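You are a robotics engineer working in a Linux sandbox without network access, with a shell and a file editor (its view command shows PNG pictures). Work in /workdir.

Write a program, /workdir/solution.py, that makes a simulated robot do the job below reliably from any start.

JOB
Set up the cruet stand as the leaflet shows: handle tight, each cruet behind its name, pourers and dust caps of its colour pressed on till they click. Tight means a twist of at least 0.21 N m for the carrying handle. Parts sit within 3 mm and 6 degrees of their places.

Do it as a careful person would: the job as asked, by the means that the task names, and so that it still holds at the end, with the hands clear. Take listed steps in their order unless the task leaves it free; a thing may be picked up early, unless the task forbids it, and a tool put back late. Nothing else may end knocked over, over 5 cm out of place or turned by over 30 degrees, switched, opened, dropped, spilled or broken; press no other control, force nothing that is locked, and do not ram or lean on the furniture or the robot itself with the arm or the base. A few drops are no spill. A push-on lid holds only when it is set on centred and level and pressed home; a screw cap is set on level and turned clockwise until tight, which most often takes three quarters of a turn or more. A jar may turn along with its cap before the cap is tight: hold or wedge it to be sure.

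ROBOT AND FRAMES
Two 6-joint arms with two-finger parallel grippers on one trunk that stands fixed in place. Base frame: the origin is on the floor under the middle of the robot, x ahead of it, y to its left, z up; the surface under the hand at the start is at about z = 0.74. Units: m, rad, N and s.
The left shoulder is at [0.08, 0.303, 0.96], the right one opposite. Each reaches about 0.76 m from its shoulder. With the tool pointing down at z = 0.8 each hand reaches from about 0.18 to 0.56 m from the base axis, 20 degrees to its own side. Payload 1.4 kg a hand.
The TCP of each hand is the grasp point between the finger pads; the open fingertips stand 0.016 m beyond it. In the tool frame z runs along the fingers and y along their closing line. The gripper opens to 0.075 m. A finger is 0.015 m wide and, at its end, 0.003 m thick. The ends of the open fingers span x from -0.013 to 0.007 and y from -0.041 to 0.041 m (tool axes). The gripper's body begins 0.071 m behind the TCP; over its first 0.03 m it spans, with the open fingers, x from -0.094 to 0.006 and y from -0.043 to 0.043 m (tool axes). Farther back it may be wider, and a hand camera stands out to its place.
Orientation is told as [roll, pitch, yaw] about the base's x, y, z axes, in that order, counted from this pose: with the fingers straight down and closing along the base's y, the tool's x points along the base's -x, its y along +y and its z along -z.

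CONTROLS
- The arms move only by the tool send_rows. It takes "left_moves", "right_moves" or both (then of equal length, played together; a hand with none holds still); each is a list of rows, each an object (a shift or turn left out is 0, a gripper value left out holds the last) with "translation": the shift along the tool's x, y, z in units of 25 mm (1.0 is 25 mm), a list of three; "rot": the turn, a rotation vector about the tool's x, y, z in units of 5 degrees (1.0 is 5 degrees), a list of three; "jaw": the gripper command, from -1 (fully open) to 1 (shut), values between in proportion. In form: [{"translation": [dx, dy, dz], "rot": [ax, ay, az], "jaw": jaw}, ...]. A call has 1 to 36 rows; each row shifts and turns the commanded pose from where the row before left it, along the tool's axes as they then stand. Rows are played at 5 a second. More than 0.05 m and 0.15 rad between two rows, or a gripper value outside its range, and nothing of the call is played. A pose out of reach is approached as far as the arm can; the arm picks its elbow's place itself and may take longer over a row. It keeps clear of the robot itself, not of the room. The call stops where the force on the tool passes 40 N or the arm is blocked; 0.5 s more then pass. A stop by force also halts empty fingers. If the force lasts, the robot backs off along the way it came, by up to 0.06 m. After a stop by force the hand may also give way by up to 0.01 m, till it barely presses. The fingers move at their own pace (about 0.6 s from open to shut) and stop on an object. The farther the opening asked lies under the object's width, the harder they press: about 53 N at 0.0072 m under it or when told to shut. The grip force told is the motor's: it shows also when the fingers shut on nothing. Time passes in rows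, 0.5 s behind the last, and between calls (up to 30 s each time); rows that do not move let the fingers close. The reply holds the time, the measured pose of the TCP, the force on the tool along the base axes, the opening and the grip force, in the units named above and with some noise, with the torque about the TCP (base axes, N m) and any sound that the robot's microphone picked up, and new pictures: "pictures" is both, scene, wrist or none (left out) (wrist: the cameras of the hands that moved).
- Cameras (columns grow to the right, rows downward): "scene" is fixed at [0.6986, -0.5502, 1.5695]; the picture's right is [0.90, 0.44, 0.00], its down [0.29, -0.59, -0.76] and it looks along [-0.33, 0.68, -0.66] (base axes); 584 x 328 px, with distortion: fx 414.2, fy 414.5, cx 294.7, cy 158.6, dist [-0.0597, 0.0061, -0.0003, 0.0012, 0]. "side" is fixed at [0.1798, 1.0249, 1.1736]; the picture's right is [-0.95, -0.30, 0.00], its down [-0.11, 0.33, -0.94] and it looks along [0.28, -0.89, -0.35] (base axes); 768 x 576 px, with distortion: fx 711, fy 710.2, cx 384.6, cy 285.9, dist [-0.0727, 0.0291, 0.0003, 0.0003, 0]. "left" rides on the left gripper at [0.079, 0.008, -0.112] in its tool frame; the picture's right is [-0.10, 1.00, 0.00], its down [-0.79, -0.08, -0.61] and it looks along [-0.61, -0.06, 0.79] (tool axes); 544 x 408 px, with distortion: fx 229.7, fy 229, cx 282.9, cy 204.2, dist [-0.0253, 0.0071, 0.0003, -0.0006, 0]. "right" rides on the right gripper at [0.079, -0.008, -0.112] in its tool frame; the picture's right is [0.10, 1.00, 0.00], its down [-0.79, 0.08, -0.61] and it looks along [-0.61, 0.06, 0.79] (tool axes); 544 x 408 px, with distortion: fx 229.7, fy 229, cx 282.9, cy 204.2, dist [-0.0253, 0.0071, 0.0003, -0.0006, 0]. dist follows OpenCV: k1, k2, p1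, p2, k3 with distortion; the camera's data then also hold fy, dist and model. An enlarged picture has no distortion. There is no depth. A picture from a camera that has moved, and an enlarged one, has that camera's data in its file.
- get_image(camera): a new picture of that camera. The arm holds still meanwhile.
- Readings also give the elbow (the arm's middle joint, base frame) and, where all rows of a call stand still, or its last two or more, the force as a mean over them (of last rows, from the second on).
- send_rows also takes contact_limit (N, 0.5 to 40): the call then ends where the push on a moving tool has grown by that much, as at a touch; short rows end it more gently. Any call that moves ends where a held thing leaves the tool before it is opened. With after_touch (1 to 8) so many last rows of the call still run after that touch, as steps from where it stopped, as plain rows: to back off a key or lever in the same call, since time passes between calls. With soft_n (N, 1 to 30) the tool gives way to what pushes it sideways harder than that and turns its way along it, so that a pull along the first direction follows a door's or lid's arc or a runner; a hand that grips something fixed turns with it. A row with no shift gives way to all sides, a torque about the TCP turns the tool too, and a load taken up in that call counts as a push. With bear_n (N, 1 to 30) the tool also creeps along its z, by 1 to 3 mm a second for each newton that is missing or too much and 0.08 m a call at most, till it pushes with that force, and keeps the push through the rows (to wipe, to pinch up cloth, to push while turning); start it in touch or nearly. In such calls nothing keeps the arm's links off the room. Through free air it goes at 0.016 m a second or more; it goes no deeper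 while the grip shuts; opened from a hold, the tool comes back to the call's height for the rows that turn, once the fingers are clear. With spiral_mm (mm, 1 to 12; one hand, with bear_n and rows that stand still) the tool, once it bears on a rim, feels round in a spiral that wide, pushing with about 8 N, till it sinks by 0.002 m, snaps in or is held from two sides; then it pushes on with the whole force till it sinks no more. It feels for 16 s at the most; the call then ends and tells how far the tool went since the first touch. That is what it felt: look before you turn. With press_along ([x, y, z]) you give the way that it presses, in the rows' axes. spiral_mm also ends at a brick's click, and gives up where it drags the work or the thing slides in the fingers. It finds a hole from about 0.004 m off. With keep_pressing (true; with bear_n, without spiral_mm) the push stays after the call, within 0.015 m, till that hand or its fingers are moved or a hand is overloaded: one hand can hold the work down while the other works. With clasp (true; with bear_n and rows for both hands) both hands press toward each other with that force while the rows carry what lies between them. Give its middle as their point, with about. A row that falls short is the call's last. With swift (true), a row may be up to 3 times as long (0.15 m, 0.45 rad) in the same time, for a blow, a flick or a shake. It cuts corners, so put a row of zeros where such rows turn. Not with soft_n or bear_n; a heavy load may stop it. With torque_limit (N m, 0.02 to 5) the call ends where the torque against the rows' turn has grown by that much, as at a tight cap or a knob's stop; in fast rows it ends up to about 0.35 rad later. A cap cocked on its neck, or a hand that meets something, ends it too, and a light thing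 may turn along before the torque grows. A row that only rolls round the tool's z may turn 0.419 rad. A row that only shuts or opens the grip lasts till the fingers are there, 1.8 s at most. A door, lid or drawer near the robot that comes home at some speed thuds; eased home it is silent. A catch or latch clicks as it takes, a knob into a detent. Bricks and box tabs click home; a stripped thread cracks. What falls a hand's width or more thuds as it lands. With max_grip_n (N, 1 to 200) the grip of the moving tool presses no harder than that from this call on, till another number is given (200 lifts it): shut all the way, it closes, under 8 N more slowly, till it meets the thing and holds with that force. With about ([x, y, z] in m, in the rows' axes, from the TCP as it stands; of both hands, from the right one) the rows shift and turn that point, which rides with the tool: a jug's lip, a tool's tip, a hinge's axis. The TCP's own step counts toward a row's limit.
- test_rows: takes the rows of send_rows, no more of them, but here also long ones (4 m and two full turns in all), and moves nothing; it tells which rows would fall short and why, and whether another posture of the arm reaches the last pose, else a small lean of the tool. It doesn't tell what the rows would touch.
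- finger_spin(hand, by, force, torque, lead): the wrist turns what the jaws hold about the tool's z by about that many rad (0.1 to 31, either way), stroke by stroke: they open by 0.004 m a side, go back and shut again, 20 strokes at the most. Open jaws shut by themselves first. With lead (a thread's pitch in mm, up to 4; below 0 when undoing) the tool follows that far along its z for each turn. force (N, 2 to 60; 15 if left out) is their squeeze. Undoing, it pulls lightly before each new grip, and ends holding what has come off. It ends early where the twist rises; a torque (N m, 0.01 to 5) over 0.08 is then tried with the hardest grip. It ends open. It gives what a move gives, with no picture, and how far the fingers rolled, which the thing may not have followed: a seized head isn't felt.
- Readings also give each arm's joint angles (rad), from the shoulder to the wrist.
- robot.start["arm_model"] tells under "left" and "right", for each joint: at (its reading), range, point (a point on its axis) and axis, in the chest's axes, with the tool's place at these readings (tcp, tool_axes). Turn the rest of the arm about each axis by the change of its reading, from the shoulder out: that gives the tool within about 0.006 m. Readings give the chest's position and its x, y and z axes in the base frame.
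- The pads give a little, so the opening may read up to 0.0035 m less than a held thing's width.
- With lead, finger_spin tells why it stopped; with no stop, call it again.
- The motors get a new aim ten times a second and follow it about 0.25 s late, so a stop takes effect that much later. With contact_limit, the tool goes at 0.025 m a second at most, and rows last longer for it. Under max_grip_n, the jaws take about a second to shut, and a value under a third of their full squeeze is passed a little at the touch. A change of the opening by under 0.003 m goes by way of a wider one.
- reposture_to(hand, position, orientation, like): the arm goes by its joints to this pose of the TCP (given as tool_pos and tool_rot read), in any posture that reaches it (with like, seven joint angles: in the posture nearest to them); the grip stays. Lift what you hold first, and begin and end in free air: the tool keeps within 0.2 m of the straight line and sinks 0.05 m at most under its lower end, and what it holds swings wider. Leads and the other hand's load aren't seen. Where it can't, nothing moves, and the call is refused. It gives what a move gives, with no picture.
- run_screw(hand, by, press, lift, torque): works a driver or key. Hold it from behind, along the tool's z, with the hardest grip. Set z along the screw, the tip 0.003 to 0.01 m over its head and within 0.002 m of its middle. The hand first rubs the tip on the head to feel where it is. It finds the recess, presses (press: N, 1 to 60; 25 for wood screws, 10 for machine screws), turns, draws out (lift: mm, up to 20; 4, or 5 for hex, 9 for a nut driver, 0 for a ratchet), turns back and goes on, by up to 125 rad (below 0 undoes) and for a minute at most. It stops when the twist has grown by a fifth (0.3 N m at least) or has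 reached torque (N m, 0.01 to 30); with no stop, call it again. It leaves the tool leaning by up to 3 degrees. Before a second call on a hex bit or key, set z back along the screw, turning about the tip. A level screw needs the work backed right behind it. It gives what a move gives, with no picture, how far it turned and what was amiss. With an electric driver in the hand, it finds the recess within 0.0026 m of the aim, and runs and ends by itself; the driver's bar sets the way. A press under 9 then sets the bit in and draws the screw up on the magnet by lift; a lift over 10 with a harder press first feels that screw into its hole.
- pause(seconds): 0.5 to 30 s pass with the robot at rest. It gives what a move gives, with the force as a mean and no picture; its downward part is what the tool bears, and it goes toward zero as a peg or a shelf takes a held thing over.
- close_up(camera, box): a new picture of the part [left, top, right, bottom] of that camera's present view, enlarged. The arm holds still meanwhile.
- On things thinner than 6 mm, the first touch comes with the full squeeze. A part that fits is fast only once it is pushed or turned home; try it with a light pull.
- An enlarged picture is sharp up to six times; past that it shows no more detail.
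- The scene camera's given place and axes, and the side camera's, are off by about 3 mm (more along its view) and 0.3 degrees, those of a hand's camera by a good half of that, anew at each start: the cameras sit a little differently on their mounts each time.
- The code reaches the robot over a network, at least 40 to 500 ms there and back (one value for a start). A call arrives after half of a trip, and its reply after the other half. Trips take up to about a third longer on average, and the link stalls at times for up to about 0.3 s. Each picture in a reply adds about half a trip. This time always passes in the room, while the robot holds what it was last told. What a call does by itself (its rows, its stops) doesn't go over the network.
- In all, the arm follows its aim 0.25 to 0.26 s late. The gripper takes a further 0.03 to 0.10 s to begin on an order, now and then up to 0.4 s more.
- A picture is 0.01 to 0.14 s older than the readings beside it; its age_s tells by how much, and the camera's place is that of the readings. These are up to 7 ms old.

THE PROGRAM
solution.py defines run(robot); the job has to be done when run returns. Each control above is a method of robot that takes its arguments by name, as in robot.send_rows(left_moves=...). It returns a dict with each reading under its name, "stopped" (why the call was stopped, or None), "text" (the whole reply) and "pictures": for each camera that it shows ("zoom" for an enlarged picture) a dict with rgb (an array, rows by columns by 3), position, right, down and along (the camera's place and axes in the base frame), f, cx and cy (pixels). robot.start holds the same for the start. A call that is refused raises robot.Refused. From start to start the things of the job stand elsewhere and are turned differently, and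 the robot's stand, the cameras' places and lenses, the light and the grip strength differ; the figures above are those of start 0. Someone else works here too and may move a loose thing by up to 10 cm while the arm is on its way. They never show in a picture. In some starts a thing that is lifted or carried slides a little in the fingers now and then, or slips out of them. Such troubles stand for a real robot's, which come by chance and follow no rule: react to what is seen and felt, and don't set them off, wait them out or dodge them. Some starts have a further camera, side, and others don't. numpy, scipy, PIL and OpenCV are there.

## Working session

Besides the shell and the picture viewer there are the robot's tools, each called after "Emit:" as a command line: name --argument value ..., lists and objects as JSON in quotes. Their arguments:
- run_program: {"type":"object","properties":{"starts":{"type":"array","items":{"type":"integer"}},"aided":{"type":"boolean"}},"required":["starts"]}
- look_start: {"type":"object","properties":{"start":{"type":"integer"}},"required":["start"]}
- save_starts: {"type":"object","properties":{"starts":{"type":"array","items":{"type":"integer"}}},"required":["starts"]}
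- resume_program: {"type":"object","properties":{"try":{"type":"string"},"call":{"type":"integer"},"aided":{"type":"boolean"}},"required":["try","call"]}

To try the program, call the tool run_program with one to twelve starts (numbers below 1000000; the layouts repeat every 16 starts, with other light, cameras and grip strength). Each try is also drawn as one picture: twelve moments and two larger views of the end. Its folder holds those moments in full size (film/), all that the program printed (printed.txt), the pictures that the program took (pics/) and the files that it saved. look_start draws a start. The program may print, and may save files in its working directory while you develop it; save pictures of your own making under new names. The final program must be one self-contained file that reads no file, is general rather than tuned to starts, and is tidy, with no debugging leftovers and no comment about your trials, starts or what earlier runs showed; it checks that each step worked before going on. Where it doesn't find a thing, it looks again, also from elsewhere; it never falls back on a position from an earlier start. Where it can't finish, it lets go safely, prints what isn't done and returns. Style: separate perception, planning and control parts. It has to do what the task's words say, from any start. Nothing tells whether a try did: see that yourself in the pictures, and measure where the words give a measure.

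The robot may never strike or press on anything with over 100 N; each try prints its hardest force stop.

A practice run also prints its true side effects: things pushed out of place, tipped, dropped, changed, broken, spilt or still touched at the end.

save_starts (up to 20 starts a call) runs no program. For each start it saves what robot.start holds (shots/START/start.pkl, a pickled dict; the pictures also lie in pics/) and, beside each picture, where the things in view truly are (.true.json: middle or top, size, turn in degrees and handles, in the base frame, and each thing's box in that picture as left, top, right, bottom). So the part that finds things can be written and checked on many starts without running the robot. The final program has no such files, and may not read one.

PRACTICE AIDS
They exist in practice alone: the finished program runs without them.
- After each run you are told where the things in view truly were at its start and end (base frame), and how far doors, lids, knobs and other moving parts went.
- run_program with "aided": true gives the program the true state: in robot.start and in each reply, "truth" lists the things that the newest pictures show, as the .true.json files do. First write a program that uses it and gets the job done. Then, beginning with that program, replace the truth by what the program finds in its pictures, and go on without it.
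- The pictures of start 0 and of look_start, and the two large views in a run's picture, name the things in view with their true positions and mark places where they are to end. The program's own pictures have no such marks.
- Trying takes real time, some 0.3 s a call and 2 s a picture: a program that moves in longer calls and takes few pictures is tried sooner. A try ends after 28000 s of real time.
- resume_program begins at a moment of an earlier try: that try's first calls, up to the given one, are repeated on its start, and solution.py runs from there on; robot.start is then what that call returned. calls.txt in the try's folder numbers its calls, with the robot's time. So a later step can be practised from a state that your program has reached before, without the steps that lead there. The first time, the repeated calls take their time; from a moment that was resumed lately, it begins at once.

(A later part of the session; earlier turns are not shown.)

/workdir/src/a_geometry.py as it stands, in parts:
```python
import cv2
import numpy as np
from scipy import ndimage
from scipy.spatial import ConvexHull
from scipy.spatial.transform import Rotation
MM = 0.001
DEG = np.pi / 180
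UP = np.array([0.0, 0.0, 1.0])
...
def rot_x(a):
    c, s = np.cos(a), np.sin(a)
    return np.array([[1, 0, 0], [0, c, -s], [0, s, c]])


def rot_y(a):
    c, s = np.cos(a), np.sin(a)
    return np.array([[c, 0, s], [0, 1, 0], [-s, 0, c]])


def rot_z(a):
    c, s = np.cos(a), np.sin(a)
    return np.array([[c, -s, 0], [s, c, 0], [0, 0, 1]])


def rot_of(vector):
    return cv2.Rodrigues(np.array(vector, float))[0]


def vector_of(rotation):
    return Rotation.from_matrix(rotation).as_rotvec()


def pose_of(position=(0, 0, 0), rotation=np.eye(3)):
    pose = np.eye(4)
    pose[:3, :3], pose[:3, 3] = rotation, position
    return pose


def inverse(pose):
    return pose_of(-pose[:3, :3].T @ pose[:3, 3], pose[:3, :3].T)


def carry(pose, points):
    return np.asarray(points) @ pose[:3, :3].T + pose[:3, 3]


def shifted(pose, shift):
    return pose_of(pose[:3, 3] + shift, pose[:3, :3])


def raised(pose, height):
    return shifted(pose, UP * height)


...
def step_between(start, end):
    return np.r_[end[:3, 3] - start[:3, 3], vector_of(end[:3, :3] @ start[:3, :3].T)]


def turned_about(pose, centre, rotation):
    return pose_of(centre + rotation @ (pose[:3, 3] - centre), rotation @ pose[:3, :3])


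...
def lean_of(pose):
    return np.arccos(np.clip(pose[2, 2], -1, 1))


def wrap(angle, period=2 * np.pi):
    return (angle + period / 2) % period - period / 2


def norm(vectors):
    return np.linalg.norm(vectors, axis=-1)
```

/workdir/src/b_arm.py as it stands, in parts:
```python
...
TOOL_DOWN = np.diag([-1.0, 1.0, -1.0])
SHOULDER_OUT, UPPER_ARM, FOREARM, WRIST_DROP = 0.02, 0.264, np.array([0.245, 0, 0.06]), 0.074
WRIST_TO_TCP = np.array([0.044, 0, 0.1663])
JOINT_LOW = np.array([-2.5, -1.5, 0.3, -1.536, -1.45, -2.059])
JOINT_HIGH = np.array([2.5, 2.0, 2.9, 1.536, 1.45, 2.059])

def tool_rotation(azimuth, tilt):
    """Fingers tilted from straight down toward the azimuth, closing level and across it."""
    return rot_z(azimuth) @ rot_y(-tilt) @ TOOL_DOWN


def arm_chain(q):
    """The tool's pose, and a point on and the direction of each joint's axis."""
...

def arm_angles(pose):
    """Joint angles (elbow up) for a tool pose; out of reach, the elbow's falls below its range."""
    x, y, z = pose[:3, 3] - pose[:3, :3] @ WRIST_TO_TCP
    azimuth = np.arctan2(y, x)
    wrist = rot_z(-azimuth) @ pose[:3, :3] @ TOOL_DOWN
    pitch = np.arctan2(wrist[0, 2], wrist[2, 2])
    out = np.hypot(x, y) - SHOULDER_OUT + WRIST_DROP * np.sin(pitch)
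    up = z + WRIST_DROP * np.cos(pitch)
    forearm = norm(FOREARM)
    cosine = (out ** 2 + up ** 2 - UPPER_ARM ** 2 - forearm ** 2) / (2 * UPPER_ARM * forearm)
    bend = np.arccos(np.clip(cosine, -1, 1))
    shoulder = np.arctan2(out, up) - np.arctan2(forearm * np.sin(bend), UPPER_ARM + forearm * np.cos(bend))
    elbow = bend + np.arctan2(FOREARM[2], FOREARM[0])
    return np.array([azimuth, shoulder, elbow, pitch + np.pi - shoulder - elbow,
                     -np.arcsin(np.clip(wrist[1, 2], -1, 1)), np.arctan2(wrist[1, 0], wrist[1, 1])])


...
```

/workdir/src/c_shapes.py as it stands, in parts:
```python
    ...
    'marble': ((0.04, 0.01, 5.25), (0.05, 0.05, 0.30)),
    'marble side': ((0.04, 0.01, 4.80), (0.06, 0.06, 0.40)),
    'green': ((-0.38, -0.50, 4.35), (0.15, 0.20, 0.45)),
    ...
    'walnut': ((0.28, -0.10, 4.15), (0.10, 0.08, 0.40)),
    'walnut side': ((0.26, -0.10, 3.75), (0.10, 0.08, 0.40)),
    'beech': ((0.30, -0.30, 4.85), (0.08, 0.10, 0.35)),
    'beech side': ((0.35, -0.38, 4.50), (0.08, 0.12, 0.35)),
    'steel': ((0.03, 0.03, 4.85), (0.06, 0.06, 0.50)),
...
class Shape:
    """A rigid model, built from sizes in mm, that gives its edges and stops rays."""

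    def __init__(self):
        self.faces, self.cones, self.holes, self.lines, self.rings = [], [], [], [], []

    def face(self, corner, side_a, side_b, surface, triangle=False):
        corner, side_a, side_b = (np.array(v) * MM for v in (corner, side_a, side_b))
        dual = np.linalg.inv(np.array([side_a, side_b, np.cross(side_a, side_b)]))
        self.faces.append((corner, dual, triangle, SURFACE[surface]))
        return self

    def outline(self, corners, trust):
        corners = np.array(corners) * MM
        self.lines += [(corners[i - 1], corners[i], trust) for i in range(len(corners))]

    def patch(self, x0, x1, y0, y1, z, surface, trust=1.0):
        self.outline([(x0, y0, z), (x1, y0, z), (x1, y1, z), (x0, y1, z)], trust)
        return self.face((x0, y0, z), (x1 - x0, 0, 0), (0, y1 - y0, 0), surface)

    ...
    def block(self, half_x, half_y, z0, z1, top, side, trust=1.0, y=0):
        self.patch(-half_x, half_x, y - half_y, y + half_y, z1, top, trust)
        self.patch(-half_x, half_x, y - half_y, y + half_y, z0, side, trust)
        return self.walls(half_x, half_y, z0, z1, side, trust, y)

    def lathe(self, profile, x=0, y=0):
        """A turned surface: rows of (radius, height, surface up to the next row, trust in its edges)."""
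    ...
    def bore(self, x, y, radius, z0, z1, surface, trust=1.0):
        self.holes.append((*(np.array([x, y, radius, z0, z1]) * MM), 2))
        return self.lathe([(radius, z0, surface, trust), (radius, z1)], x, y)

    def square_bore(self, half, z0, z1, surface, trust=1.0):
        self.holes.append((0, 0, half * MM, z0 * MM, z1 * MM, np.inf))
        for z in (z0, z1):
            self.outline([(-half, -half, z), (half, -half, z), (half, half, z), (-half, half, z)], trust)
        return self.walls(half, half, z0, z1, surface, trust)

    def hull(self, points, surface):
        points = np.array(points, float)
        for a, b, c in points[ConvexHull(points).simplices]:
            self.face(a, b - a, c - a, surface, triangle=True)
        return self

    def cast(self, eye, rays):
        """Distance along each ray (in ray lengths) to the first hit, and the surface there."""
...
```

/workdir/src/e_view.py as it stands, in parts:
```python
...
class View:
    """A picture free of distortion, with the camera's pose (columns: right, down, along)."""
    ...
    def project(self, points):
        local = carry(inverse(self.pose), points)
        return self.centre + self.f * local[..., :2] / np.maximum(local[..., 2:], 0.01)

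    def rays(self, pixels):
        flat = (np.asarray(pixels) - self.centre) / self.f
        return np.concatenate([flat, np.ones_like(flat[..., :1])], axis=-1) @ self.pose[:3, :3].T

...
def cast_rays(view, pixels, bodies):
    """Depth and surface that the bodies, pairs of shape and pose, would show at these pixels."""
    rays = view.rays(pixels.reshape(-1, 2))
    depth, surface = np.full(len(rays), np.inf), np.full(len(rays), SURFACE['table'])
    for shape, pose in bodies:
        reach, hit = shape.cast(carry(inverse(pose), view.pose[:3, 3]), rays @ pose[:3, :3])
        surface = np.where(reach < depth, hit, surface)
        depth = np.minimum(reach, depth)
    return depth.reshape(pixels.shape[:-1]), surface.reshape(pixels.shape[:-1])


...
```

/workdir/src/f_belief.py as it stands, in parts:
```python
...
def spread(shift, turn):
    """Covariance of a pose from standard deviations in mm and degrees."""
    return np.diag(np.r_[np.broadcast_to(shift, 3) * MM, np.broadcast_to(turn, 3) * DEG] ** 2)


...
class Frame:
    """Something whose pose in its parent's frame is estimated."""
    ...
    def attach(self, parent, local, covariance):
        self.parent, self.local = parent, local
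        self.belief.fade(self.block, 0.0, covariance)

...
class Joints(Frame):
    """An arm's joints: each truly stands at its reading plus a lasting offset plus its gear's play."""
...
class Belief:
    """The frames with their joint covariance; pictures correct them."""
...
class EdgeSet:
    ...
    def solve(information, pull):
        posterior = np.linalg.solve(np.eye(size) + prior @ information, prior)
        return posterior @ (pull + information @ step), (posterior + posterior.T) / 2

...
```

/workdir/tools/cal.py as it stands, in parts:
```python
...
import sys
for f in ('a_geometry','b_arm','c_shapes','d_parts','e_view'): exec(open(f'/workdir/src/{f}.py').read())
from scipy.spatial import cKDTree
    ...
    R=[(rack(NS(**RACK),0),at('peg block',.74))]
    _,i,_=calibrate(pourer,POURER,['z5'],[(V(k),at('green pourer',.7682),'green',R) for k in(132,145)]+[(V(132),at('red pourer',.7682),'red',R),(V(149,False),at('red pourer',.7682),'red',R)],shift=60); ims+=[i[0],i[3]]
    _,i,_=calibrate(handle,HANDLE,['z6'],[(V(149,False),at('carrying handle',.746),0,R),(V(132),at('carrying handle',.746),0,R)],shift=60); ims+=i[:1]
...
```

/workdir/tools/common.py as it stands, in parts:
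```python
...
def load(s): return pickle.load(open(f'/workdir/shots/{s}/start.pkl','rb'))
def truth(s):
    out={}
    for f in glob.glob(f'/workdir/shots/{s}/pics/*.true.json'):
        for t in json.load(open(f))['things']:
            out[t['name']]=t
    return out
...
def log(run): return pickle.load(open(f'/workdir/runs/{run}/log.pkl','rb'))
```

```bash
cd /workdir
python - <<'EOF'
import re
p='/workdir/src/a_geometry.py'; s=open(p).read()
s=s.replace('''import cv2
import numpy as np
from scipy import ndimage
from scipy.spatial''','''from functools import lru_cache

import cv2
import numpy as np
from scipy.sparse.csgraph import dijkstra
from scipy.spatial''')
s=s.replace('''def turned_about(pose, centre, rotation):
    return pose_of(centre + rotation @ (pose[:3, 3] - centre), rotation @ pose[:3, :3])
''','''def spin(angle):
    return pose_of(rotation=rot_z(angle))


def unit(vector):
    return vector / max(norm(vector), 1e-12)
''')
open(p,'w').write(s)
p='/workdir/src/b_arm.py'; s=open(p).read()
s=s[:s.index('def arm_angles')]+'''def arm_jacobian(q, point):
    """Velocity of a point that rides with the tool, and the tool's turn, for each joint (6 x 6)."""
    _, points, axes = arm_chain(q)
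    return np.c_[np.cross(axes, point - points), axes].T


def arm_angles(poses):
    """Joint angles (elbow up) for tool poses; out of reach, the elbow's falls below its range."""
    x, y, z = np.moveaxis(poses[..., :3, 3] - poses[..., :3, :3] @ WRIST_TO_TCP, -1, 0)
    azimuth = np.arctan2(y, x)
    c, s = np.cos(azimuth)[..., None], np.sin(azimuth)[..., None]
    row_x, row_y, row_z = np.moveaxis(poses[..., :3, :3] @ TOOL_DOWN, -2, 0)
    ahead, aside = c * row_x + s * row_y, c * row_y - s * row_x
    pitch = np.arctan2(ahead[..., 2], row_z[..., 2])
    out = np.hypot(x, y) - SHOULDER_OUT + WRIST_DROP * np.sin(pitch)
    up = z + WRIST_DROP * np.cos(pitch)
    forearm = norm(FOREARM)
    cosine = (out ** 2 + up ** 2 - UPPER_ARM ** 2 - forearm ** 2) / (2 * UPPER_ARM * forearm)
    bend = np.arccos(np.clip(cosine, -1, 1))
    shoulder = np.arctan2(out, up) - np.arctan2(forearm * np.sin(bend), UPPER_ARM + forearm * np.cos(bend))
    elbow = bend + np.arctan2(FOREARM[2], FOREARM[0])
    return np.stack([azimuth, shoulder, elbow, pitch + np.pi - shoulder - elbow,
                     -np.arcsin(np.clip(aside[..., 2], -1, 1)), np.arctan2(aside[..., 0], aside[..., 1])], axis=-1)


def joint_margin(q):
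    return np.minimum(q - JOINT_LOW, JOINT_HIGH - q).min(axis=-1)
'''
s=s.replace("JOINT_LOW = np.array([-2.5, -1.5, 0.3,","JOINT_LOW = np.array([-1.9, -1.0, 0.45,").replace("JOINT_HIGH = np.array([2.5, 2.0, 2.9,","JOINT_HIGH = np.array([1.9, 2.0, 2.8,")
open(p,'w').write(s)
p='/workdir/src/c_shapes.py'; s=open(p).read()
s=s.replace('''    """A rigid model, built from sizes in mm, that gives its edges and stops rays."""

    def __init__(self):
        self.faces, self.cones, self.holes, self.lines, self.rings = [], [], [], [], []
''','''    """A rigid model, built from sizes in mm: surfaces and edges to be seen, and solids to keep clear of."""

    def __init__(self):
        self.faces, self.cones, self.holes, self.lines, self.rings = [], [], [], [], []
        self.solids, self.skin = [], np.zeros((0, 3))

    def solid_box(self, half_x, half_y, z0, z1, x=0, y=0, rotation=np.eye(3)):
        place = pose_of(rotation @ np.array([x, y, (z0 + z1) / 2]) * MM, rotation)
        half = np.array([half_x, half_y, (z1 - z0) / 2]) * MM
        self.solids.append((inverse(place), half))
        ticks = [np.linspace(-size, size, 2 + int(size / 0.008)) for size in half]
        grid = np.stack(np.meshgrid(*ticks), axis=-1).reshape(-1, 3)
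        return self.cover(carry(place, grid[np.isclose(np.abs(grid), half).sum(axis=1) >= 2]))

    def solid_rods(self, *rods, x=0, y=0):
        """Upright cylinders, each as (radius, bottom, top)."""
        ring = np.array([rot_z(angle)[:, 0] for angle in np.arange(10) * np.pi / 5])
        for radius, z0, z1 in np.array(rods) * MM:
            middle = np.array([x * MM, y * MM, (z0 + z1) / 2])
            self.solids.append((pose_of(-middle), np.array([radius, (z1 - z0) / 2])))
            for z in np.linspace(z0, z1, 2 + int((z1 - z0) / 0.02)):
                self.cover(ring * radius + (*middle[:2], z))
        return self

    def cover(self, points):
        self.skin = np.vstack([self.skin, points])
        self.low, self.high = self.skin.min(axis=0), self.skin.max(axis=0)
        self.middle, self.radius = (self.low + self.high) / 2, norm(self.high - self.low) / 2
        return self

    def distance(self, points):
        nearest = np.full(len(points), np.inf)
        for place, half in self.solids:
            local = np.abs(carry(place, points))
            gaps = (local if len(half) == 3 else np.c_[norm(local[:, :2]), local[:, 2]]) - half
            nearest = np.minimum(nearest, norm(np.maximum(gaps, 0)) + np.minimum(gaps.max(axis=1), 0))
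        return nearest
''')
open(p,'w').write(s)
p='/workdir/src/e_view.py'; s=open(p).read()
s=s.replace('''        reach, hit = shape.cast(carry(inverse(pose), view.pose[:3, 3]), rays @ pose[:3, :3])
        surface = np.where(reach < depth, hit, surface)
        depth = np.minimum(reach, depth)
''','''        eye, local = carry(inverse(pose), view.pose[:3, 3]), rays @ pose[:3, :3]
        near = np.nonzero(norm(np.cross(local, shape.middle - eye)) < 1.1 * shape.radius * norm(local))[0]
        if len(near):
            reach, hit = shape.cast(eye, local[near])
            surface[near] = np.where(reach < depth[near], hit, surface[near])
            depth[near] = np.minimum(reach, depth[near])
''')
open(p,'w').write(s)
EOF
cat > src/d_parts.py <<'EOF'


# ======================================================================================
# Perception: the parts, the things around them and the gripper (sizes in mm)
# ======================================================================================

TABLE_Z = 0.74
WELL_X, WELL_FLOOR, POST_SHOULDER, STUD_TOP = 47, 16, 71, 94.6
GUARD_HEIGHT, CRUET_HEIGHT, PLUG_LENGTH, SPOUT_TOP, RACK_HEIGHT = 12, 128, 16, 46, 28
LEAFLET_LEAN = 36 * DEG


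def base_shape():
    """Origin: on the table under the post. The names lie toward -y, the green one toward -x."""
    shape = Shape().block(87.82, 44.9, 1.1, 24, 'marble', 'marble side', 0.3, y=-9.1)
    for sign, colour in ((-1, 'green'), (1, 'red')):
        shape.patch(*sorted((sign * 16.15, sign * 77.95)), -47.98, -30.16, 24.7, colour)
        shape.bore(sign * WELL_X, 0, 23.07, WELL_FLOOR, 24, 'marble side', 0.15)
        shape.lathe([(0, WELL_FLOOR, 'marble', 0), (23.07, WELL_FLOOR)], sign * WELL_X)
    shape.lathe([(7.8, 24, 'brass', 1), (7.8, POST_SHOULDER, 'brass', 0.5), (0, POST_SHOULDER)])
    shape.block(5, 5, POST_SHOULDER, 80.3, 'brass', 'brass', 0.5)
    shape.lathe([(3.8, 80.3, 'brass', 0.5), (3.8, 92.8, 'brass', 0.5), (2.9, STUD_TOP, 'brass', 0.5), (0, STUD_TOP)])
    return shape.solid_box(88, 45, 0, 25, y=-9.1).solid_rods((8, 25, 81), (4, 81, 95))


def guard_shape():
    shape = Shape().block(77, 28.95, 0, GUARD_HEIGHT, 'walnut', 'walnut side')
    for x in (-WELL_X, WELL_X):
        shape.bore(x, 0, 23.35, 0, GUARD_HEIGHT, 'walnut side')
    return shape.square_bore(5.6, 0, GUARD_HEIGHT, 'walnut side', 0.3).solid_box(77, 29, 0, GUARD_HEIGHT)


def handle_shape():
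    shape = Shape().lathe([
        (0, 0, 'brass', 0), (9, 0, 'brass', 1), (9, 20, 'brass', 1), (4, 27, 'brass', 1), (4, 86, 'walnut', 0.3),
        (7, 86, 'walnut', 0.3), (14.6, 92, 'walnut', 0.3), (14.6, 115, 'walnut', 0.3), (10, 120, 'walnut', 0.3), (0, 120)])
    return shape.solid_rods((9, 0, 24), (4, 24, 87), (15, 87, 120))


def cruet_shape(colour):
    glass = colour + ' glass'
    shape = Shape().lathe([
        (0, 0, glass, 0), (20.5, 0, glass, 0.3), (21.8, 2, glass, 0.3), (21.8, 19.3, colour, 1), (22, 19.3, colour, 1),
        (22, 49.3, glass, 1), (21.8, 49.3, glass, 0.6), (21.8, 85, glass, 0.6), (12.3, 105.1, glass, 1),
        (12.3, CRUET_HEIGHT, glass, 1), (0, CRUET_HEIGHT)])
    return shape.solid_rods((22, 0, 89), (18, 89, 99), (12.5, 99, CRUET_HEIGHT))


def pourer_shape(colour):
    """Origin: under the collar."""
    shape = Shape().lathe([
        (0, -PLUG_LENGTH, 'rubber', 0), (7.5, -PLUG_LENGTH, 'rubber', 0.5), (8.8, -13, 'rubber', 0.5), (9.5, 0, colour, 0),
        (13.8, 0, colour, 1), (13.8, 10.5, colour, 1), (13.1, 11.4, colour, 1), (4.8, 11.4, 'steel', 0.5),
        (3.5, 32, 'steel', 0.5), (3.45, 44.2, 'steel', 0.5), (2.3, SPOUT_TOP, 'steel', 0.3), (0, SPOUT_TOP)])
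    return shape.solid_rods((9.5, -PLUG_LENGTH, 0), (14, 0, 11.5), (4.5, 11.5, SPOUT_TOP))


def cap_shape(colour):
    shape = Shape().lathe([
        (0, 0, colour, 0), (7.46, 0, colour, 1), (7.46, 13.45, colour, 1), (7.18, 13.45, colour, 1),
        (7.18, 18.8, colour, 1), (5.05, 22, colour, 1), (0, 22)])
    return shape.solid_rods((7.5, 0, 22))


def rack_shape():
    return Shape().block(83, 28, 0, RACK_HEIGHT, 'beech', 'beech side').solid_box(83, 28, 0, RACK_HEIGHT)


def leaflet_shape():
    """Origin: the middle of its lower edge; it leans back toward +y."""
    lean = rot_x(-LEAFLET_LEAN)
    shape = Shape().face((-210, 0, 0), (420, 0, 0), lean[:, 2] * 325, 'paper')
    shape.outline([lean @ (x, 0, z) for x, z in ((-210, 0), (210, 0), (210, 325), (-210, 325))], 1)
    return shape.solid_box(212, 10, 0, 330, y=8, rotation=lean).solid_box(212, 70, 0, 80, y=130)


def trunk_shape():
    """The robot's beam, mast and shoulders, in the base frame."""
    shape = Shape().solid_box(100, 400, 700, 920, x=35).solid_rods((50, 900, 1300), x=30)
    for y in (-300, 300):
        shape.solid_rods((60, 900, 1030), x=60, y=y)
    return shape


@lru_cache(maxsize=None)
def gripper_shape(opening):
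    """What the hand's camera sees of the gripper, in the tool frame, for an opening in mm."""
    shape = Shape()
    # height, extent in x, inner and outer face; then the trust in the edges up to the next level
    levels = [(15.1, -6.4, 5.6, 0.1, 2.9, 1), (-12.2, -27.1, 5.8, 0.1, 7.6, 0.3),
              (-54.7, -63, 8.5, 4, 22.7, 0), (-68, -108, 8.5, 4, 24, 0)]
    for sign in (-1, 1):
        rings = [[(x, sign * (opening / 2 + y), z) for x, y in ((x1, y0), (x1, y1), (x0, y1), (x0, y0))]
                 for z, x0, x1, y0, y1, _ in levels]
        shape.outline(rings[0], 1)
        for lower, upper, level in zip(rings, rings[1:], levels):
            shape.hull(lower + upper, 'gripper')
            shape.lines += [(np.array(a) * MM, np.array(b) * MM, level[-1]) for a, b in zip(lower, upper)]
    shape.hull([(x, y, z) for x in (-92, 8) for y in (-64, 64) for z in (-64, -100)], 'gripper')
    return shape.solid_box(60, 64, -100, 16, x=-50)


@lru_cache(maxsize=None)
def gripper_spheres(opening):
    """Spheres (x, y, z, radius in m; tool frame) that fill the gripper and its camera."""
    spheres = []
    for z in (15, 10, 4, -3, -11, -19, -28, -37, -46, -57, -69):
        back = np.interp(z, (-47, -39, -27, -12, 15), (-106, -64, -44, -27, -7))
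        thickness = np.interp(z, (-55, -12, 15), (23, 7, 2))
        for x in np.linspace(back, 5, 2 + int((5 - back) / 13)):
            spheres += [(x, sign * (opening / 2 + y), z, 1) for sign in (-1, 1) for y in (1, thickness)]
    spheres += [(x, y, -81, 13) for x in (-80, -61, -42, -23, -4) for y in (-33, -11, 11, 33)]
    spheres += [(-44, 0, z, 34) for z in (-110, -135, -160, -190)] + [(-87, 0, -102, 18)]
    spheres += [(x, 0, -125, 9) for x in (5, 20, 35, 50, 65)] + [(86, y, -122, 18) for y in (-8, 8)]
    return np.array(spheres) * MM


class Kind:
    """A sort of thing. grip: its width between the fingers and how far down it they may reach;
    lift: the rise that frees it from its rest; symmetry: the turn that leaves it the same (0: any)."""

    def __init__(self, shape, symmetry=0.0, grip=(0, 0), lift=20, weight=0.0):
        self.shape, self.symmetry, self.weight = shape, symmetry, weight
        (self.width, self.floor), self.lift = np.array(grip) * MM, lift * MM


KINDS = {
    'base': Kind(base_shape(), 2 * np.pi),
    'rack': Kind(rack_shape(), np.pi),
    'leaflet': Kind(leaflet_shape(), 2 * np.pi),
    'guard': Kind(guard_shape(), np.pi, grip=(58, 2.5), weight=0.5),
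    'handle': Kind(handle_shape(), grip=(30, 95), lift=35, weight=0.7),
}
for hue in ('green', 'red'):
    KINDS[hue + ' cruet'] = Kind(cruet_shape(hue), grip=(24.5, 107), weight=1.2)
    KINDS[hue + ' pourer'] = Kind(pourer_shape(hue), grip=(27.6, 2), lift=28, weight=0.1)
    KINDS[hue + ' cap'] = Kind(cap_shape(hue), grip=(15, 4))
EOF
cat > src/g_plan.py <<'EOF'


# ======================================================================================
# Planning: free room, routes, grasps and viewpoints
# ======================================================================================

TRUNK = trunk_shape()
FAR = 0.03
GRIP_POINT = np.array([-1.5, 0, 10]) * MM
FINGER_ENDS = np.array([[6, 0, 16], [-8, 0, 16]]) * MM
MAX_OPENING = 0.075


def distance_to(things, points, within=FAR):
    """Distance from the points to the nearest of the things (shape, pose); exact up to 'within'."""
    flat = points.reshape(-1, 3)
    nearest = np.full(len(flat), within)
    for shape, pose in things:
        local = carry(inverse(pose), flat)
        near = np.nonzero(np.all((local > shape.low - within) & (local < shape.high + within), axis=1))[0]
        nearest[near] = np.minimum(nearest[near], shape.distance(local[near]))
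    return nearest.reshape(points.shape[:-1])


def placed(parts):
    return [(part.shape, part.pose) for part in parts]


def sight(eyes, points, parts):
    """For each eye, the share of the points that no part hides."""
    shares = np.linspace(0.02, 0.8, 28)[:, None, None, None] ** 1.5
    blocked = distance_to(placed(parts), points + shares * (eyes[:, None] - points), MM) < 0
    return 1 - blocked.any(axis=0).mean(axis=1)


class Room:
    """The room that a hand has among the obstacles, with a given opening and with what it carries."""

    def __init__(self, hand, obstacles, opening, load=None):
        self.hand, self.things = hand, placed(obstacles) + [(TRUNK, np.eye(4))]
        self.spheres = gripper_spheres(round(opening / MM))
        if load is not None:
            skin = carry(load[1], load[0].skin)
            self.spheres = np.vstack([self.spheres, np.c_[skin, np.zeros(len(skin))]])
        self.tips = self.spheres[:, 2] > -0.005

    def clearance(self, poses, support=None):
        """Least distance to anything at each tool pose, up to FAR; -1 out of reach.
        Given a support's height, the fingertips may come close to that level."""
        q = self.hand.angles_for(poses)
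        result = np.full(len(poses), -1.0)
        reached = joint_margin(q) > 0.03
        poses, q = poses[reached], q[reached]
        azimuth, pitch = q[:, 0], q[:, 1:4].sum(axis=1) - np.pi
        level = np.c_[np.cos(azimuth), np.sin(azimuth), np.zeros(len(q))]
        ahead = level * np.cos(pitch)[:, None] - UP * np.sin(pitch)[:, None]
        above = level * np.sin(pitch)[:, None] + UP * np.cos(pitch)[:, None]
        wrist = poses[:, :3, 3] - poses[:, :3, :3] @ WRIST_TO_TCP
        links = np.stack([wrist + 0.065 * ahead, wrist - 0.03 * ahead, wrist + WRIST_DROP * above], axis=1)
        points = np.concatenate([self.spheres[:, :3] @ poses[:, :3, :3].transpose(0, 2, 1) + poses[:, None, :3, 3], links], axis=1)
        if support is not None:
            tips = np.nonzero(self.tips)[0]
            heights = points[:, tips, 2] - support
            points[:, tips, 2] += np.where((heights > 0.002) & (heights < 0.012), 0.012 - heights, 0)
        radii = np.r_[self.spheres[:, 3], 0.042, 0.035, 0.048]
        gaps = np.minimum(distance_to(self.things, points, FAR + 0.02), points[..., 2] - TABLE_Z) - radii
        result[reached] = np.minimum(np.where(gaps + radii >= FAR + 0.02, FAR, gaps).min(axis=1), FAR)
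        return result


def heading_of(hand, pose):
    """The azimuth of the tool, counted the way the wrist can turn."""
    reach = pose[:3, 3] - hand.root.position
    azimuth = np.arctan2(reach[1], reach[0])
    return azimuth + wrap(np.arctan2(-pose[0, 1], pose[1, 1]) - azimuth)


def blend(hand, start, end, shares):
    """Poses between two; a held thing that is upright at both stays upright."""
    headings = [heading_of(hand, pose) for pose in (start, end)]
    first, last = (rot_z(-heading) @ pose[:3, :3] for heading, pose in zip(headings, (start, end)))
    tip = vector_of(last @ first.T)
    return np.array([pose_of(start[:3, 3] + share * (end[:3, 3] - start[:3, 3]),
                             rot_z(np.interp(share, (0, 1), headings)) @ rot_of(share * tip) @ first) for share in shares])


def span(hand, start, end):
    """About how far the farthest part of the hand travels between two poses."""
    turn = abs(heading_of(hand, end) - heading_of(hand, start)) + abs(lean_of(end) - lean_of(start))
    return norm(end[:3, 3] - start[:3, 3]) + 0.12 * turn


def straight(hand, start, end, step):
    count = int(np.ceil(span(hand, start, end) / step + 1e-6))
    return blend(hand, start, end, np.arange(1, count + 1) / count)


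def plan_route(room, start, goal, rng):
    """Corner poses of a free way to the goal, or None. Near its ends it may be as tight as they are."""
    hand = room.hand
    ends = np.array([start, goal])
    tight = room.clearance(ends)
    if tight[1] == -1:
        return None

    def free(poses, margin):
        from_ends = norm(poses[:, None, :3, 3] - ends[:, :3, 3])
        needed = np.minimum(margin, (np.maximum(tight, -0.01) - 0.002 + 0.25 * from_ends).min(axis=1))
        return (room.clearance(poses) >= needed) | ((tight[0] == -1) & (from_ends[:, 0] < 0.03))

    for margin, samples in ((0.022, 0), (0.022, 120), (0.014, 200), (0.008, 250)):
        nodes = [raised(pose, height) for pose in ends for height in (0.03, 0.06, 0.11)]
        for pose in blend(hand, start, goal, rng.choice([0, 0.3, 0.5, 0.7, 1], samples)):
            position = rng.uniform(ends[:, :3, 3].min(axis=0) - 0.13, ends[:, :3, 3].max(axis=0) + 0.13)
            position[2] = TABLE_Z + rng.uniform(0.08, 0.30)
            nodes.append(pose_of(position, rot_z(rng.normal(0, 0.3)) @ pose[:3, :3] @ rot_y(rng.normal(0, 0.12))))
        nodes = np.array(nodes)
        nodes = np.concatenate([ends, nodes[free(nodes, margin + 0.004)][:70]])
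        headings = np.array([heading_of(hand, node) for node in nodes])
        costs = norm(nodes[:, None, :3, 3] - nodes[:, :3, 3]) + 0.05 * np.abs(headings[:, None] - headings) + 0.03
        checked = set()
        for _ in range(250):
            before = dijkstra(costs, directed=False, indices=1, return_predecessors=True)[1]
            way = [0]
            while before[way[-1]] >= 0:
                way.append(before[way[-1]])
            if len(way) == 1:
                break
            for a, b in set(zip(way, way[1:])) - checked:
                if not free(straight(hand, nodes[a], nodes[b], 0.012), margin).all():
                    costs[a, b] = costs[b, a] = 0
                    break
                checked.add((a, b))
            else:
                return nodes[way[1:]]
    return None


def grasp_on(kind, tilt):
    """The tool's pose in a part's frame: closing across it, with the fingertips down to its floor."""
    rotation = tool_rotation(0, tilt)
    drop = -((FINGER_ENDS - GRIP_POINT) @ rotation[2]).min()
    return pose_of(UP * (kind.floor + drop) - rotation @ GRIP_POINT, rotation)


def spins_of(kind):
    return np.array([spin(angle) for angle in np.arange(0, 2 * np.pi - 1e-6, kind.symmetry or 10 * DEG)])


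def backed_off(pose, distance):
    """The pose drawn away from what lies between the fingers: upward and back along them."""
    return shifted(pose, unit(UP - pose[:3, 2]) * distance)


def comfort(hand, poses, clearance, wanted=0.012):
    """A cost, 0 at best, for poses that are tight or near the joints' limits; inf where they won't do."""
    margin = joint_margin(hand.angles_for(poses))
    cost = 3 * np.maximum(1 - clearance / wanted, 0) ** 2 + 2 * np.maximum(1 - margin / 0.3, 0) ** 2
    return np.where(clearance > 0.002, cost, np.inf)


def sweep_costs(room, poses, moves, support=None):
    """The worst comfort of each pose over some moves from it."""
    costs = np.zeros(len(poses))
    for move in moves:
        open_ = np.nonzero(np.isfinite(costs))[0]
        if len(open_):
            moved = np.array([move(pose) for pose in poses[open_]])
            costs[open_] = np.maximum(costs[open_], comfort(room.hand, moved, room.clearance(moved, support)))
    return costs


def approach_opening(kind):
    return min(kind.width + 0.018, MAX_OPENING)


def pick_costs(hand, part, grasp, others):
    """Tool poses from all sides for one grasp of a loose part, and their costs."""
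    poses = part.pose @ spins_of(part.kind) @ grasp
    room = Room(hand, others, approach_opening(part.kind))
    moves = [lambda pose, d=d: backed_off(pose, d) for d in (0, 0.02, HOVER)]
    moves += [lambda pose: raised(pose, part.kind.lift)]
    costs = sweep_costs(room, poses, moves, max(part.position[2], TABLE_Z) if lean_of(part.pose) < 0.5 else TABLE_Z)
    eyes = np.array([backed_off(pose, HOVER) for pose in poses]) @ hand.camera.local[:, 3]
    marks = carry(part.pose @ grasp, np.array([[x, y, 0.006] for x in (-0.006, 0.006) for y in (-0.006, 0.006)]))
    return poses, costs + 0.7 * (1 - sight(eyes[:, :3], marks, others))


def place_costs(hand, part, grasp, seat, others):
    """Tool poses from all sides that put the part on its seat, and their costs."""
    poses = seat.pose @ spins_of(part.kind) @ grasp
    room = Room(hand, others, part.kind.width + RELEASE_PLAY)
    moves = [lambda pose, d=d: raised(pose, d) for d in (0, seat.depth / 2, seat.depth + LEAD_IN)]
    moves += [lambda pose, d=d: backed_off(pose, d) for d in (0.02, HOVER)]
    costs = sweep_costs(room, poses, moves)
    eyes = poses @ hand.camera.local[:, 3] + np.r_[UP * seat.depth, 0]
    marks = seat.mouth + np.array([[x, y, 0] for x in (-0.01, 0.01) for y in (-0.01, 0.01)])
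    return poses, costs + 0.7 * (1 - sight(eyes[:, :3], marks, [other for other in others if other is not seat.host]))


def best_stroke(costs):
    """Of the sides round the handle: where the best clockwise stroke starts, its angle and its cost."""
    best = (0, 0.0, np.inf)
    for first in np.nonzero(np.isfinite(costs))[0]:
        for steps in range(4, 19):
            stroke = costs[(first - np.arange(steps + 1)) % len(costs)]
            cost = stroke.max() / 2 + stroke.mean() / 2 + 8 / steps
            if cost < best[2]:
                best = (first, steps * 2 * np.pi / len(costs), cost)
    return best


def plan_transfer(hands, part, seat, others):
    """The hand, grasp and side that suit both taking the part and seating it; None if there is none."""
    best, least = None, np.inf
    for hand in hands:
        for tilt in np.arange(-0.15, 1.6, 0.15):
            grasp = grasp_on(part.kind, tilt)
            poses, costs = pick_costs(hand, part, grasp, others)
            cost = costs.min() + 1.5 * (tilt - seat.best_tilt) ** 2
            if cost < least:
                placing = place_costs(hand, part, grasp, seat, others)[1]
                cost += best_stroke(placing)[2] if seat.screwed else placing.min()
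            if cost < least:
                best, least = (hand, inverse(part.pose) @ poses[costs.argmin()]), cost
    return best


def plan_view(hand, part, things, opening, seen_from=()):
    """A tool pose near the present one that shows the part well, from a side not used yet; or None."""
    target, mount = carry(part.pose, part.shape.middle), hand.camera.local
    nearest = max(0.17, 2.3 * part.shape.radius)
    poses, costs = [], []
    for azimuth in np.arange(24) * np.pi / 12:
        for tilt in (0, 0.25, 0.5, 0.8):
            rotation = tool_rotation(azimuth, tilt)
            line = rotation @ mount[:3, :3] @ unit(np.array([0, -0.38, 1]))
            for distance in nearest * np.array([1, 1.2, 1.45, 1.8, 2.3, 3, 4]):
                poses.append(pose_of(target - line * distance - rotation @ mount[:3, 3], rotation))
                known = sum(np.exp(-(norm(line - unit(target - eye)) / 0.35) ** 2) for eye in seen_from)
                costs.append(1.5 * np.log(distance) + span(hand, hand.tool.pose, poses[-1]) + 2 * known)
    poses = np.array(poses)
    costs = np.array(costs) + comfort(hand, poses, Room(hand, things, opening).clearance(poses) - 0.012, 0.018)
    usable = np.isfinite(costs)
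    if not usable.any():
        return None
    poses, marks = poses[usable], carry(part.pose, part.shape.skin[::max(1, len(part.shape.skin) // 12)])
    hidden = 1 - sight((poses @ mount[:, 3])[:, :3], marks + UP * 0.002, [thing for thing in things if thing is not part])
    return poses[np.argmin(costs[usable] + 3 * hidden)]
EOF
python - <<'EOF'
p='/workdir/src/g_plan.py'; s=open(p).read()
s=s.replace("MAX_OPENING = 0.075\n","MAX_OPENING, RELEASE_PLAY = 0.075, 0.012\nHOVER, LEAD_IN = 0.045, 0.018\n")
open(p,'w').write(s)
EOF
cat > src/h_hand.py <<'EOF'


# ======================================================================================
# Control: one arm. Its joints are springs with friction, so each aim is the wanted angle
# plus a lead for the friction plus the twist that gives the wanted force.
# ======================================================================================

STIFFNESS = np.array([80, 80, 80, 10, 10, 10.0])
FRICTION_LEAD = np.array([3.5, 11, 6, 5, 3, 4]) * 1e-3
LEAST_STEP = np.array([0.6, 0.4, 0.6, 2, 2, 3]) * 1e-3


class Setback(Exception):
    """A step went wrong in a way that another try may put right."""


class Hand:
    def __init__(self, robot, belief, name):
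        self.robot, self.name = robot, name
        self.root_as_read = pose_of((0.06, 0.3 if name == 'left' else -0.3, 0.96))
        self.root = Frame(belief, None, self.root_as_read, spread(10, (0.4, 0.4, 0.01)))
        as_read = self.pose_in(robot.start)
        self.joints = Joints(belief, self.root, arm_angles(inverse(self.root_as_read) @ as_read))
        self.tool = Frame(belief, self.joints, np.eye(4), spread((1, 1, 2.5), 0.05))
        self.lens = View(robot.start['pictures'][name])
        self.mount_as_read = inverse(as_read) @ self.lens.pose
        self.camera = Frame(belief, self.tool, self.mount_as_read, spread(1.7, 0.2))
        self.aim, self.bias, self.friction = self.joints.reading, np.zeros(6), FRICTION_LEAD
        self.heading, self.load, self.sounds = np.zeros(6), None, ''
        self.take_in(robot.start)

    def pose_in(self, reply):
        rotation = Rotation.from_euler('xyz', reply[self.name + '_tool_rot']).as_matrix() @ TOOL_DOWN
        return pose_of(reply[self.name + '_tool_pos'], rotation)

    def read(self, as_read):
        self.joints.read(arm_angles(inverse(self.root_as_read) @ as_read))

    def take_in(self, reply):
        self.read(self.pose_in(reply))
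        self.opening = reply[self.name + '_gripper_width']
        self.tool.shape = gripper_shape(round(self.opening / MM, 1))

    def angles_for(self, poses):
        """What the joints read when the tool truly stands at these poses."""
        return arm_angles(inverse(self.root.pose) @ poses @ inverse(self.tool.local)) - self.joints.offset

    def jacobian(self, q, point):
        axes = np.kron(np.eye(2), self.root.pose[:3, :3])
        return axes @ arm_jacobian(q + self.joints.offset, carry(inverse(self.root.pose), point))

    def send(self, aims, jaw=None):
        rows = []
        for aim in np.clip(aims, JOINT_LOW - 0.1 * (np.arange(6) < 3), JOINT_HIGH):
            change = aim - self.aim
            step = step_between(arm_chain(self.aim)[0], arm_chain(aim)[0])
            count = int(max(norm(step[:3]) / 0.042, norm(step[3:]) / 0.13)) + 1
            for _ in range(count):
                step = inverse(arm_chain(self.aim)[0]) @ arm_chain(self.aim + change / count)[0]
                rows.append({'translation': (step[:3, 3] / 0.025).tolist(), 'rot': (vector_of(step[:3, :3]) / (5 * DEG)).tolist()})
                self.aim = self.aim + change / count
        if jaw is not None:
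            rows = rows or [{}]
            rows[0]['jaw'] = float(np.clip(1 - 2 * jaw / MAX_OPENING, -1, 1))
        for first in range(0, len(rows), 36):
            self.reply = self.robot.send_rows(**{self.name + '_moves': rows[first:first + 36]})
            self.take_in(self.reply)
            self.sounds += str(self.reply.get('sound', ''))
            if self.reply['stopped']:
                self.aim = self.joints.reading
                raise Setback('the %s arm was stopped: %s' % (self.name, self.reply['stopped']))

    def drive(self, path, pushes=None, at=None, jaw=None):
        """Moves the joints along a path; pushes are the forces and torques to exert at a point meanwhile."""
        aims, before = [], self.joints.reading
        wrenches = np.zeros((len(path), 6)) if pushes is None else np.broadcast_to(pushes, (len(path), 6))
        for q, wrench in zip(path, wrenches):
            self.heading = np.clip(self.heading + (q - before) / LEAST_STEP, -1, 1)
            torque = self.jacobian(q, self.tool.position if at is None else at).T @ wrench
            if self.load is not None:
                tcp = (self.root.pose @ arm_chain(q + self.joints.offset)[0])[:3, 3]
                torque = torque + self.jacobian(q, tcp)[2] * self.load.kind.weight
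            aims.append(q + self.bias + self.heading * self.friction + torque / STIFFNESS)
            before = q
        self.send(aims, jaw)
        miss = path[-1] - self.joints.reading
        if pushes is None:
            learnt = np.clip(miss, -0.012, 0.012)
            self.bias = np.clip(self.bias + 0.5 * learnt, -0.05, 0.05)
            self.friction = np.clip(self.friction + 0.15 * self.heading * learnt, 0.4 * FRICTION_LEAD, 2 * FRICTION_LEAD)
        return miss

    def move(self, target, step=0.03, **options):
        return self.drive(self.angles_for(straight(self, self.tool.pose, target, step)), **options)

    def grip(self, opening):
        self.send([], opening)

    def error(self, target, point):
        """Shift of a point (tool frame) and turn that would bring the tool to the target."""
        return np.r_[carry(target, point) - carry(self.tool.pose, point), step_between(self.tool.pose, target)[3:]]

    def nudge(self, target, point, wrist=True, rows=1, **options):
        """A small move toward the target; the wrist, whose joints jerk most, can be left at rest."""
        q, error = self.joints.reading, self.error(target, point)
        count = 6 if wrist else 3
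        change = np.linalg.solve(self.jacobian(q, carry(self.tool.pose, point))[:count, :count], error[:count])
        if not wrist:
            self.heading[3:] = 0
        self.drive(q + np.outer(np.arange(1, rows + 1) / rows, np.pad(change, (0, 6 - count))), **options)

    def settle(self, target, point, sideways, height, turn=1.0 * DEG, tries=8):
        """Brings a point of the tool within these bounds of its place; tells whether it got there."""
        for tried in range(tries + 1):
            error = self.error(target, point)
            turned = norm(error[3:]) > turn
            if norm(error[:2]) < sideways and abs(error[2]) < height and not turned:
                return True
            if tried < tries:
                self.nudge(target, point, wrist=turned, rows=1 + int(norm(error[:3]) / 0.008))
        return False

    def picture(self, points=None, margin=8):
        """A view from the hand's camera, enlarged round the points if there are any."""
        if points is None:
            picture = self.robot.get_image(camera=self.name)['pictures'][self.name]
        else:
            self.lens.pose = self.camera.pose
            pixels = self.lens.project(points)
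            low = np.clip(pixels.min(axis=0) - margin, 0, self.lens.size - 60)
            high = np.clip(pixels.max(axis=0) + margin, low + 60, self.lens.size)
            picture = self.robot.close_up(camera=self.name, box=[int(v) for v in (*low, *high)])['pictures']['zoom']
        view = View(picture, self.lens.cast)
        self.read(view.pose @ inverse(self.mount_as_read))
        view.pose = self.camera.pose
        return view
EOF
cat > tools/planoff.py <<'EOF'
from common import *
import time,sys
for f in ('a_geometry','b_arm','c_shapes','d_parts','e_view','f_belief','g_plan','h_hand','i_world','dev'): exec(open(f'/workdir/src/{f}.py').read())
from types import SimpleNamespace as NS
for s in map(int,sys.argv[1:]) if len(sys.argv)>1 else range(16):
    st=load(s); T=truth(s); W=World(NS(start=st)); t0=time.time()
    for n in KINDS:
        p=truth_pose(T,n)
        if p is not None: W.put(n,p)
    print('start',s,[n for n in KINDS if n not in W.parts])
    for n in ORDER:
        part=W.parts[n]; seat=W.seat_of(n); oth=W.others(part); r=plan_transfer(W.hands,part,seat,oth)
        if r is None: print('   ',n,'NONE')
        else:
            h,g=r; P=part.pose@g; pc=pick_costs(h,part,g,oth)[1]; poses,c=place_costs(h,part,g,seat,oth); k=c.argmin(); ex=''
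            if seat.screwed: k,a,_=best_stroke(c); ex=f'stroke {a/DEG:.0f}'
            route=plan_route(Room(h,oth,part.kind.width,(part.shape,inverse(g))),raised(P,part.kind.lift),raised(poses[k],seat.depth+LEAD_IN),W.rng)
            print(f'    {n:13s}{h.name:6s} tilt {np.pi-lean_of(g):.2f} pick az {heading_of(h,P)/DEG:4.0f} c {pc.min():.2f} | place az {heading_of(h,poses[k])/DEG:4.0f} c {c[k]:.2f} route',None if route is None else len(route),ex)
        part.attach(seat.host,seat.local,spread(1,1))
    print('    ',round(time.time()-t0,1),'s')
EOF
cat > src/i_world.py <<'EOF'


# ======================================================================================
# Perception: what is known of the table
# ======================================================================================

ORDER = ['guard', 'handle', 'green cruet', 'red cruet', 'green pourer', 'red pourer', 'green cap', 'red cap']
HANDLE_SEAT, CAP_SEAT = 83, 28


class Part(Frame):
    def __init__(self, belief, name, pose, covariance):
        self.name, self.kind = name, KINDS[name]
        super().__init__(belief, None, pose, covariance, self.kind.shape)


class Seat:
    """A part's place on its host (mm); depth: the way down from where the two first meet."""

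    def __init__(self, host, x, z, depth, best_tilt, screwed=False, clicks=False):
        self.host, self.local, self.depth = host, pose_of(np.array([x, 0, z]) * MM), depth * MM
        self.best_tilt, self.screwed, self.clicks = best_tilt, screwed, clicks
        self.tip = UP * -PLUG_LENGTH * MM if 'cruet' in host.name else np.zeros(3)

    @property
    def pose(self):
        return self.host.pose @ self.local

    @property
    def mouth(self):
        return carry(self.pose, self.tip + UP * self.depth)


class World:
    def __init__(self, robot):
        self.robot, self.belief, self.parts = robot, Belief(), {}
        self.hands = [Hand(robot, self.belief, name) for name in ('left', 'right')]
        self.rng = np.random.default_rng(0)

    def put(self, name, pose, covariance=spread((4, 4, 0.1), (0.1, 0.1, 3))):
        if name in self.parts:
            self.parts[name].attach(None, pose, covariance)
        else:
            self.parts[name] = Part(self.belief, name, pose, covariance)
        return self.parts[name]

    def others(self, *parts):
        return [other for other in self.parts.values() if other not in parts]

    def seat_of(self, name):
        base, (colour, *_, sort) = self.parts['base'], name.split() * 2
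        if sort == 'guard':
            return Seat(base, 0, POST_SHOULDER, STUD_TOP - POST_SHOULDER, 0.2)
        if sort == 'handle':
            return Seat(base, 0, HANDLE_SEAT, STUD_TOP - HANDLE_SEAT, 0.1, screwed=True)
        if sort == 'cruet':
            x = -WELL_X if colour == 'green' else WELL_X
            return Seat(base, x, WELL_FLOOR, POST_SHOULDER + GUARD_HEIGHT - WELL_FLOOR, 0.4)
        if sort == 'pourer':
            return Seat(self.parts[colour + ' cruet'], 0, CRUET_HEIGHT, PLUG_LENGTH, 0.3, clicks=True)
        return Seat(self.parts[colour + ' pourer'], 0, CAP_SEAT, SPOUT_TOP - CAP_SEAT, 0.3, clicks=True)
EOF
cat >> src/dev.py <<'EOF'
TRUE_NAMES={'base':'marble base','rack':'peg block','leaflet':'leaflet','guard':'walnut guard','handle':'carrying handle','green cruet':'oil cruet','red cruet':'vinegar cruet','green pourer':'green pourer','red pourer':'red pourer','green cap':'green dust cap','red cap':'red dust cap'}
def truth_pose(T,n):
    t=T.get(TRUE_NAMES[n])
    if t is None: return None
    x,y,z=t['centre']; R=rot_z(t['yaw']*DEG)
    if n=='base': return pose_of([x,y,.74],R)@pose_of([0,.0091,0])
    if n=='leaflet': return pose_of([x,y,.74],R)@pose_of([0,-.0965,0])
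    return pose_of([x,y,z-KINDS[n].shape.middle[2]],R)
EOF
cd tools && python -c "
from common import *
for s in range(16):
    print(s,[(t['centre'],t['yaw'],t['size']) for f in glob.glob(f'/workdir/shots/{s}/pics/*.true.json') for t in json.load(open(f))['things'] if 'leaflet' in t['name']][:4])
" | cut -c1-250; python planoff.py 0 5
```

```text
0 []
1 []
2 [([0.642, 0.117, 0.873], -93.0, [0.42, 0.193, 0.265]), ([0.642, 0.117, 0.873], -93.0, [0.42, 0.193, 0.265]), ([0.642, 0.117, 0.873], -93.0, [0.42, 0.193, 0.265]), ([0.642, 0.117, 0.873], -93.0, [0.42, 0.193, 0.265])]
3 [([0.717, -0.096, 0.873], -92.0, [0.42, 0.193, 0.265]), ([0.717, -0.096, 0.873], -92.0, [0.42, 0.193, 0.265]), ([0.717, -0.096, 0.873], -92.0, [0.42, 0.193, 0.265]), ([0.717, -0.096, 0.873], -92.0, [0.42, 0.193, 0.265])]
4 [([0.611, 0.14, 0.873], -87.0, [0.42, 0.193, 0.265]), ([0.611, 0.14, 0.873], -87.0, [0.42, 0.193, 0.265]), ([0.611, 0.14, 0.873], -87.0, [0.42, 0.193, 0.265]), ([0.611, 0.14, 0.873], -87.0, [0.42, 0.193, 0.265])]
5 []
6 [([0.619, 0.13, 0.873], -90.0, [0.42, 0.193, 0.265]), ([0.619, 0.13, 0.873], -90.0, [0.42, 0.193, 0.265]), ([0.619, 0.13, 0.873], -90.0, [0.42, 0.193, 0.265]), ([0.619, 0.13, 0.873], -90.0, [0.42, 0.193, 0.265])]
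7 [([0.677, 0.035, 0.873], -88.0, [0.42, 0.193, 0.265]), ([0.677, 0.035, 0.873], -88.0, [0.42, 0.193, 0.265]), ([0.677, 0.035, 0.873], -88.0, [0.42, 0.193, 0.265]), ([0.677, 0.035, 0.873], -88.0, [0.42, 0.193, 0.265])]
8 [([0.6, 0.07, 0.873], -93.0, [0.42, 0.193, 0.265]), ([0.6, 0.07, 0.873], -93.0, [0.42, 0.193, 0.265]), ([0.6, 0.07, 0.873], -93.0, [0.42, 0.193, 0.265]), ([0.6, 0.07, 0.873], -93.0, [0.42, 0.193, 0.265])]
9 [([0.66, 0.149, 0.873], -95.0, [0.42, 0.193, 0.265]), ([0.66, 0.149, 0.873], -95.0, [0.42, 0.193, 0.265]), ([0.66, 0.149, 0.873], -95.0, [0.42, 0.193, 0.265]), ([0.66, 0.149, 0.873], -95.0, [0.42, 0.193, 0.265])]
10 []
11 [([0.662, -0.018, 0.873], -93.0, [0.42, 0.193, 0.265]), ([0.662, -0.018, 0.873], -93.0, [0.42, 0.193, 0.265]), ([0.662, -0.018, 0.873], -93.0, [0.42, 0.193, 0.265]), ([0.662, -0.018, 0.873], -93.0, [0.42, 0.193, 0.265])]
12 []
13 []
14 [([0.331, -0.643, 0.873], -135.0, [0.42, 0.193, 0.265]), ([0.331, -0.643, 0.873], -135.0, [0.42, 0.193, 0.265]), ([0.331, -0.643, 0.873], -135.0, [0.42, 0.193, 0.265]), ([0.331, -0.643, 0.873], -135.0, [0.42, 0.193, 0.265])]
15 []
start 0 ['rack', 'leaflet']
    guard        left   tilt 0.30 pick az   58 c 0.02 | place az  -35 c 0.00 route 3 
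    handle       left   tilt 0.45 pick az  -54 c 0.00 | place az   85 c 0.01 route 2 stroke 120
    green cruet  left   tilt 0.90 pick az  -85 c 0.00 | place az   85 c 0.12 route 2 
    red cruet    left   tilt 0.60 pick az  -57 c 0.00 | place az  -35 c 0.00 route 2 
    green pourer left   tilt 0.75 pick az  -54 c 0.00 | place az   95 c 0.30 route 2 
    red pourer   left   tilt 0.45 pick az  -64 c 0.00 | place az  -35 c 0.27 route 2 
    green cap    left   tilt 0.30 pick az  -64 c 0.02 | place az   55 c 0.18 route 2 
    red cap      left   tilt 0.30 pick az -112 c 0.02 | place az   45 c 0.18 route 2 
     3.8 s
start 5 ['leaflet']
    guard        left   tilt 0.30 pick az  -66 c 0.02 | place az  -89 c 0.00 route 2 
    handle       right  tilt 0.30 pick az  -10 c 0.00 | place az   91 c 0.04 route 2 stroke 120
    green cruet  right  tilt 1.05 pick az   38 c 0.00 | place az   61 c 0.00 route 3 
    red cruet    left   tilt 0.60 pick az  -70 c 0.00 | place az  -89 c 0.00 route 2 
    green pourer right  tilt 0.30 pick az  -70 c 0.02 | place az   91 c 0.24 route 2 
    red pourer   right  tilt 0.15 pick az  120 c 0.02 | place az  141 c 0.25 route 4 
    green cap    right  tilt 0.30 pick az    9 c 0.02 | place az   -9 c 0.18 route 3 
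    red cap      right  tilt 0.30 pick az   38 c 0.02 | place az    1 c 0.18 route 3 
     5.6 s
```

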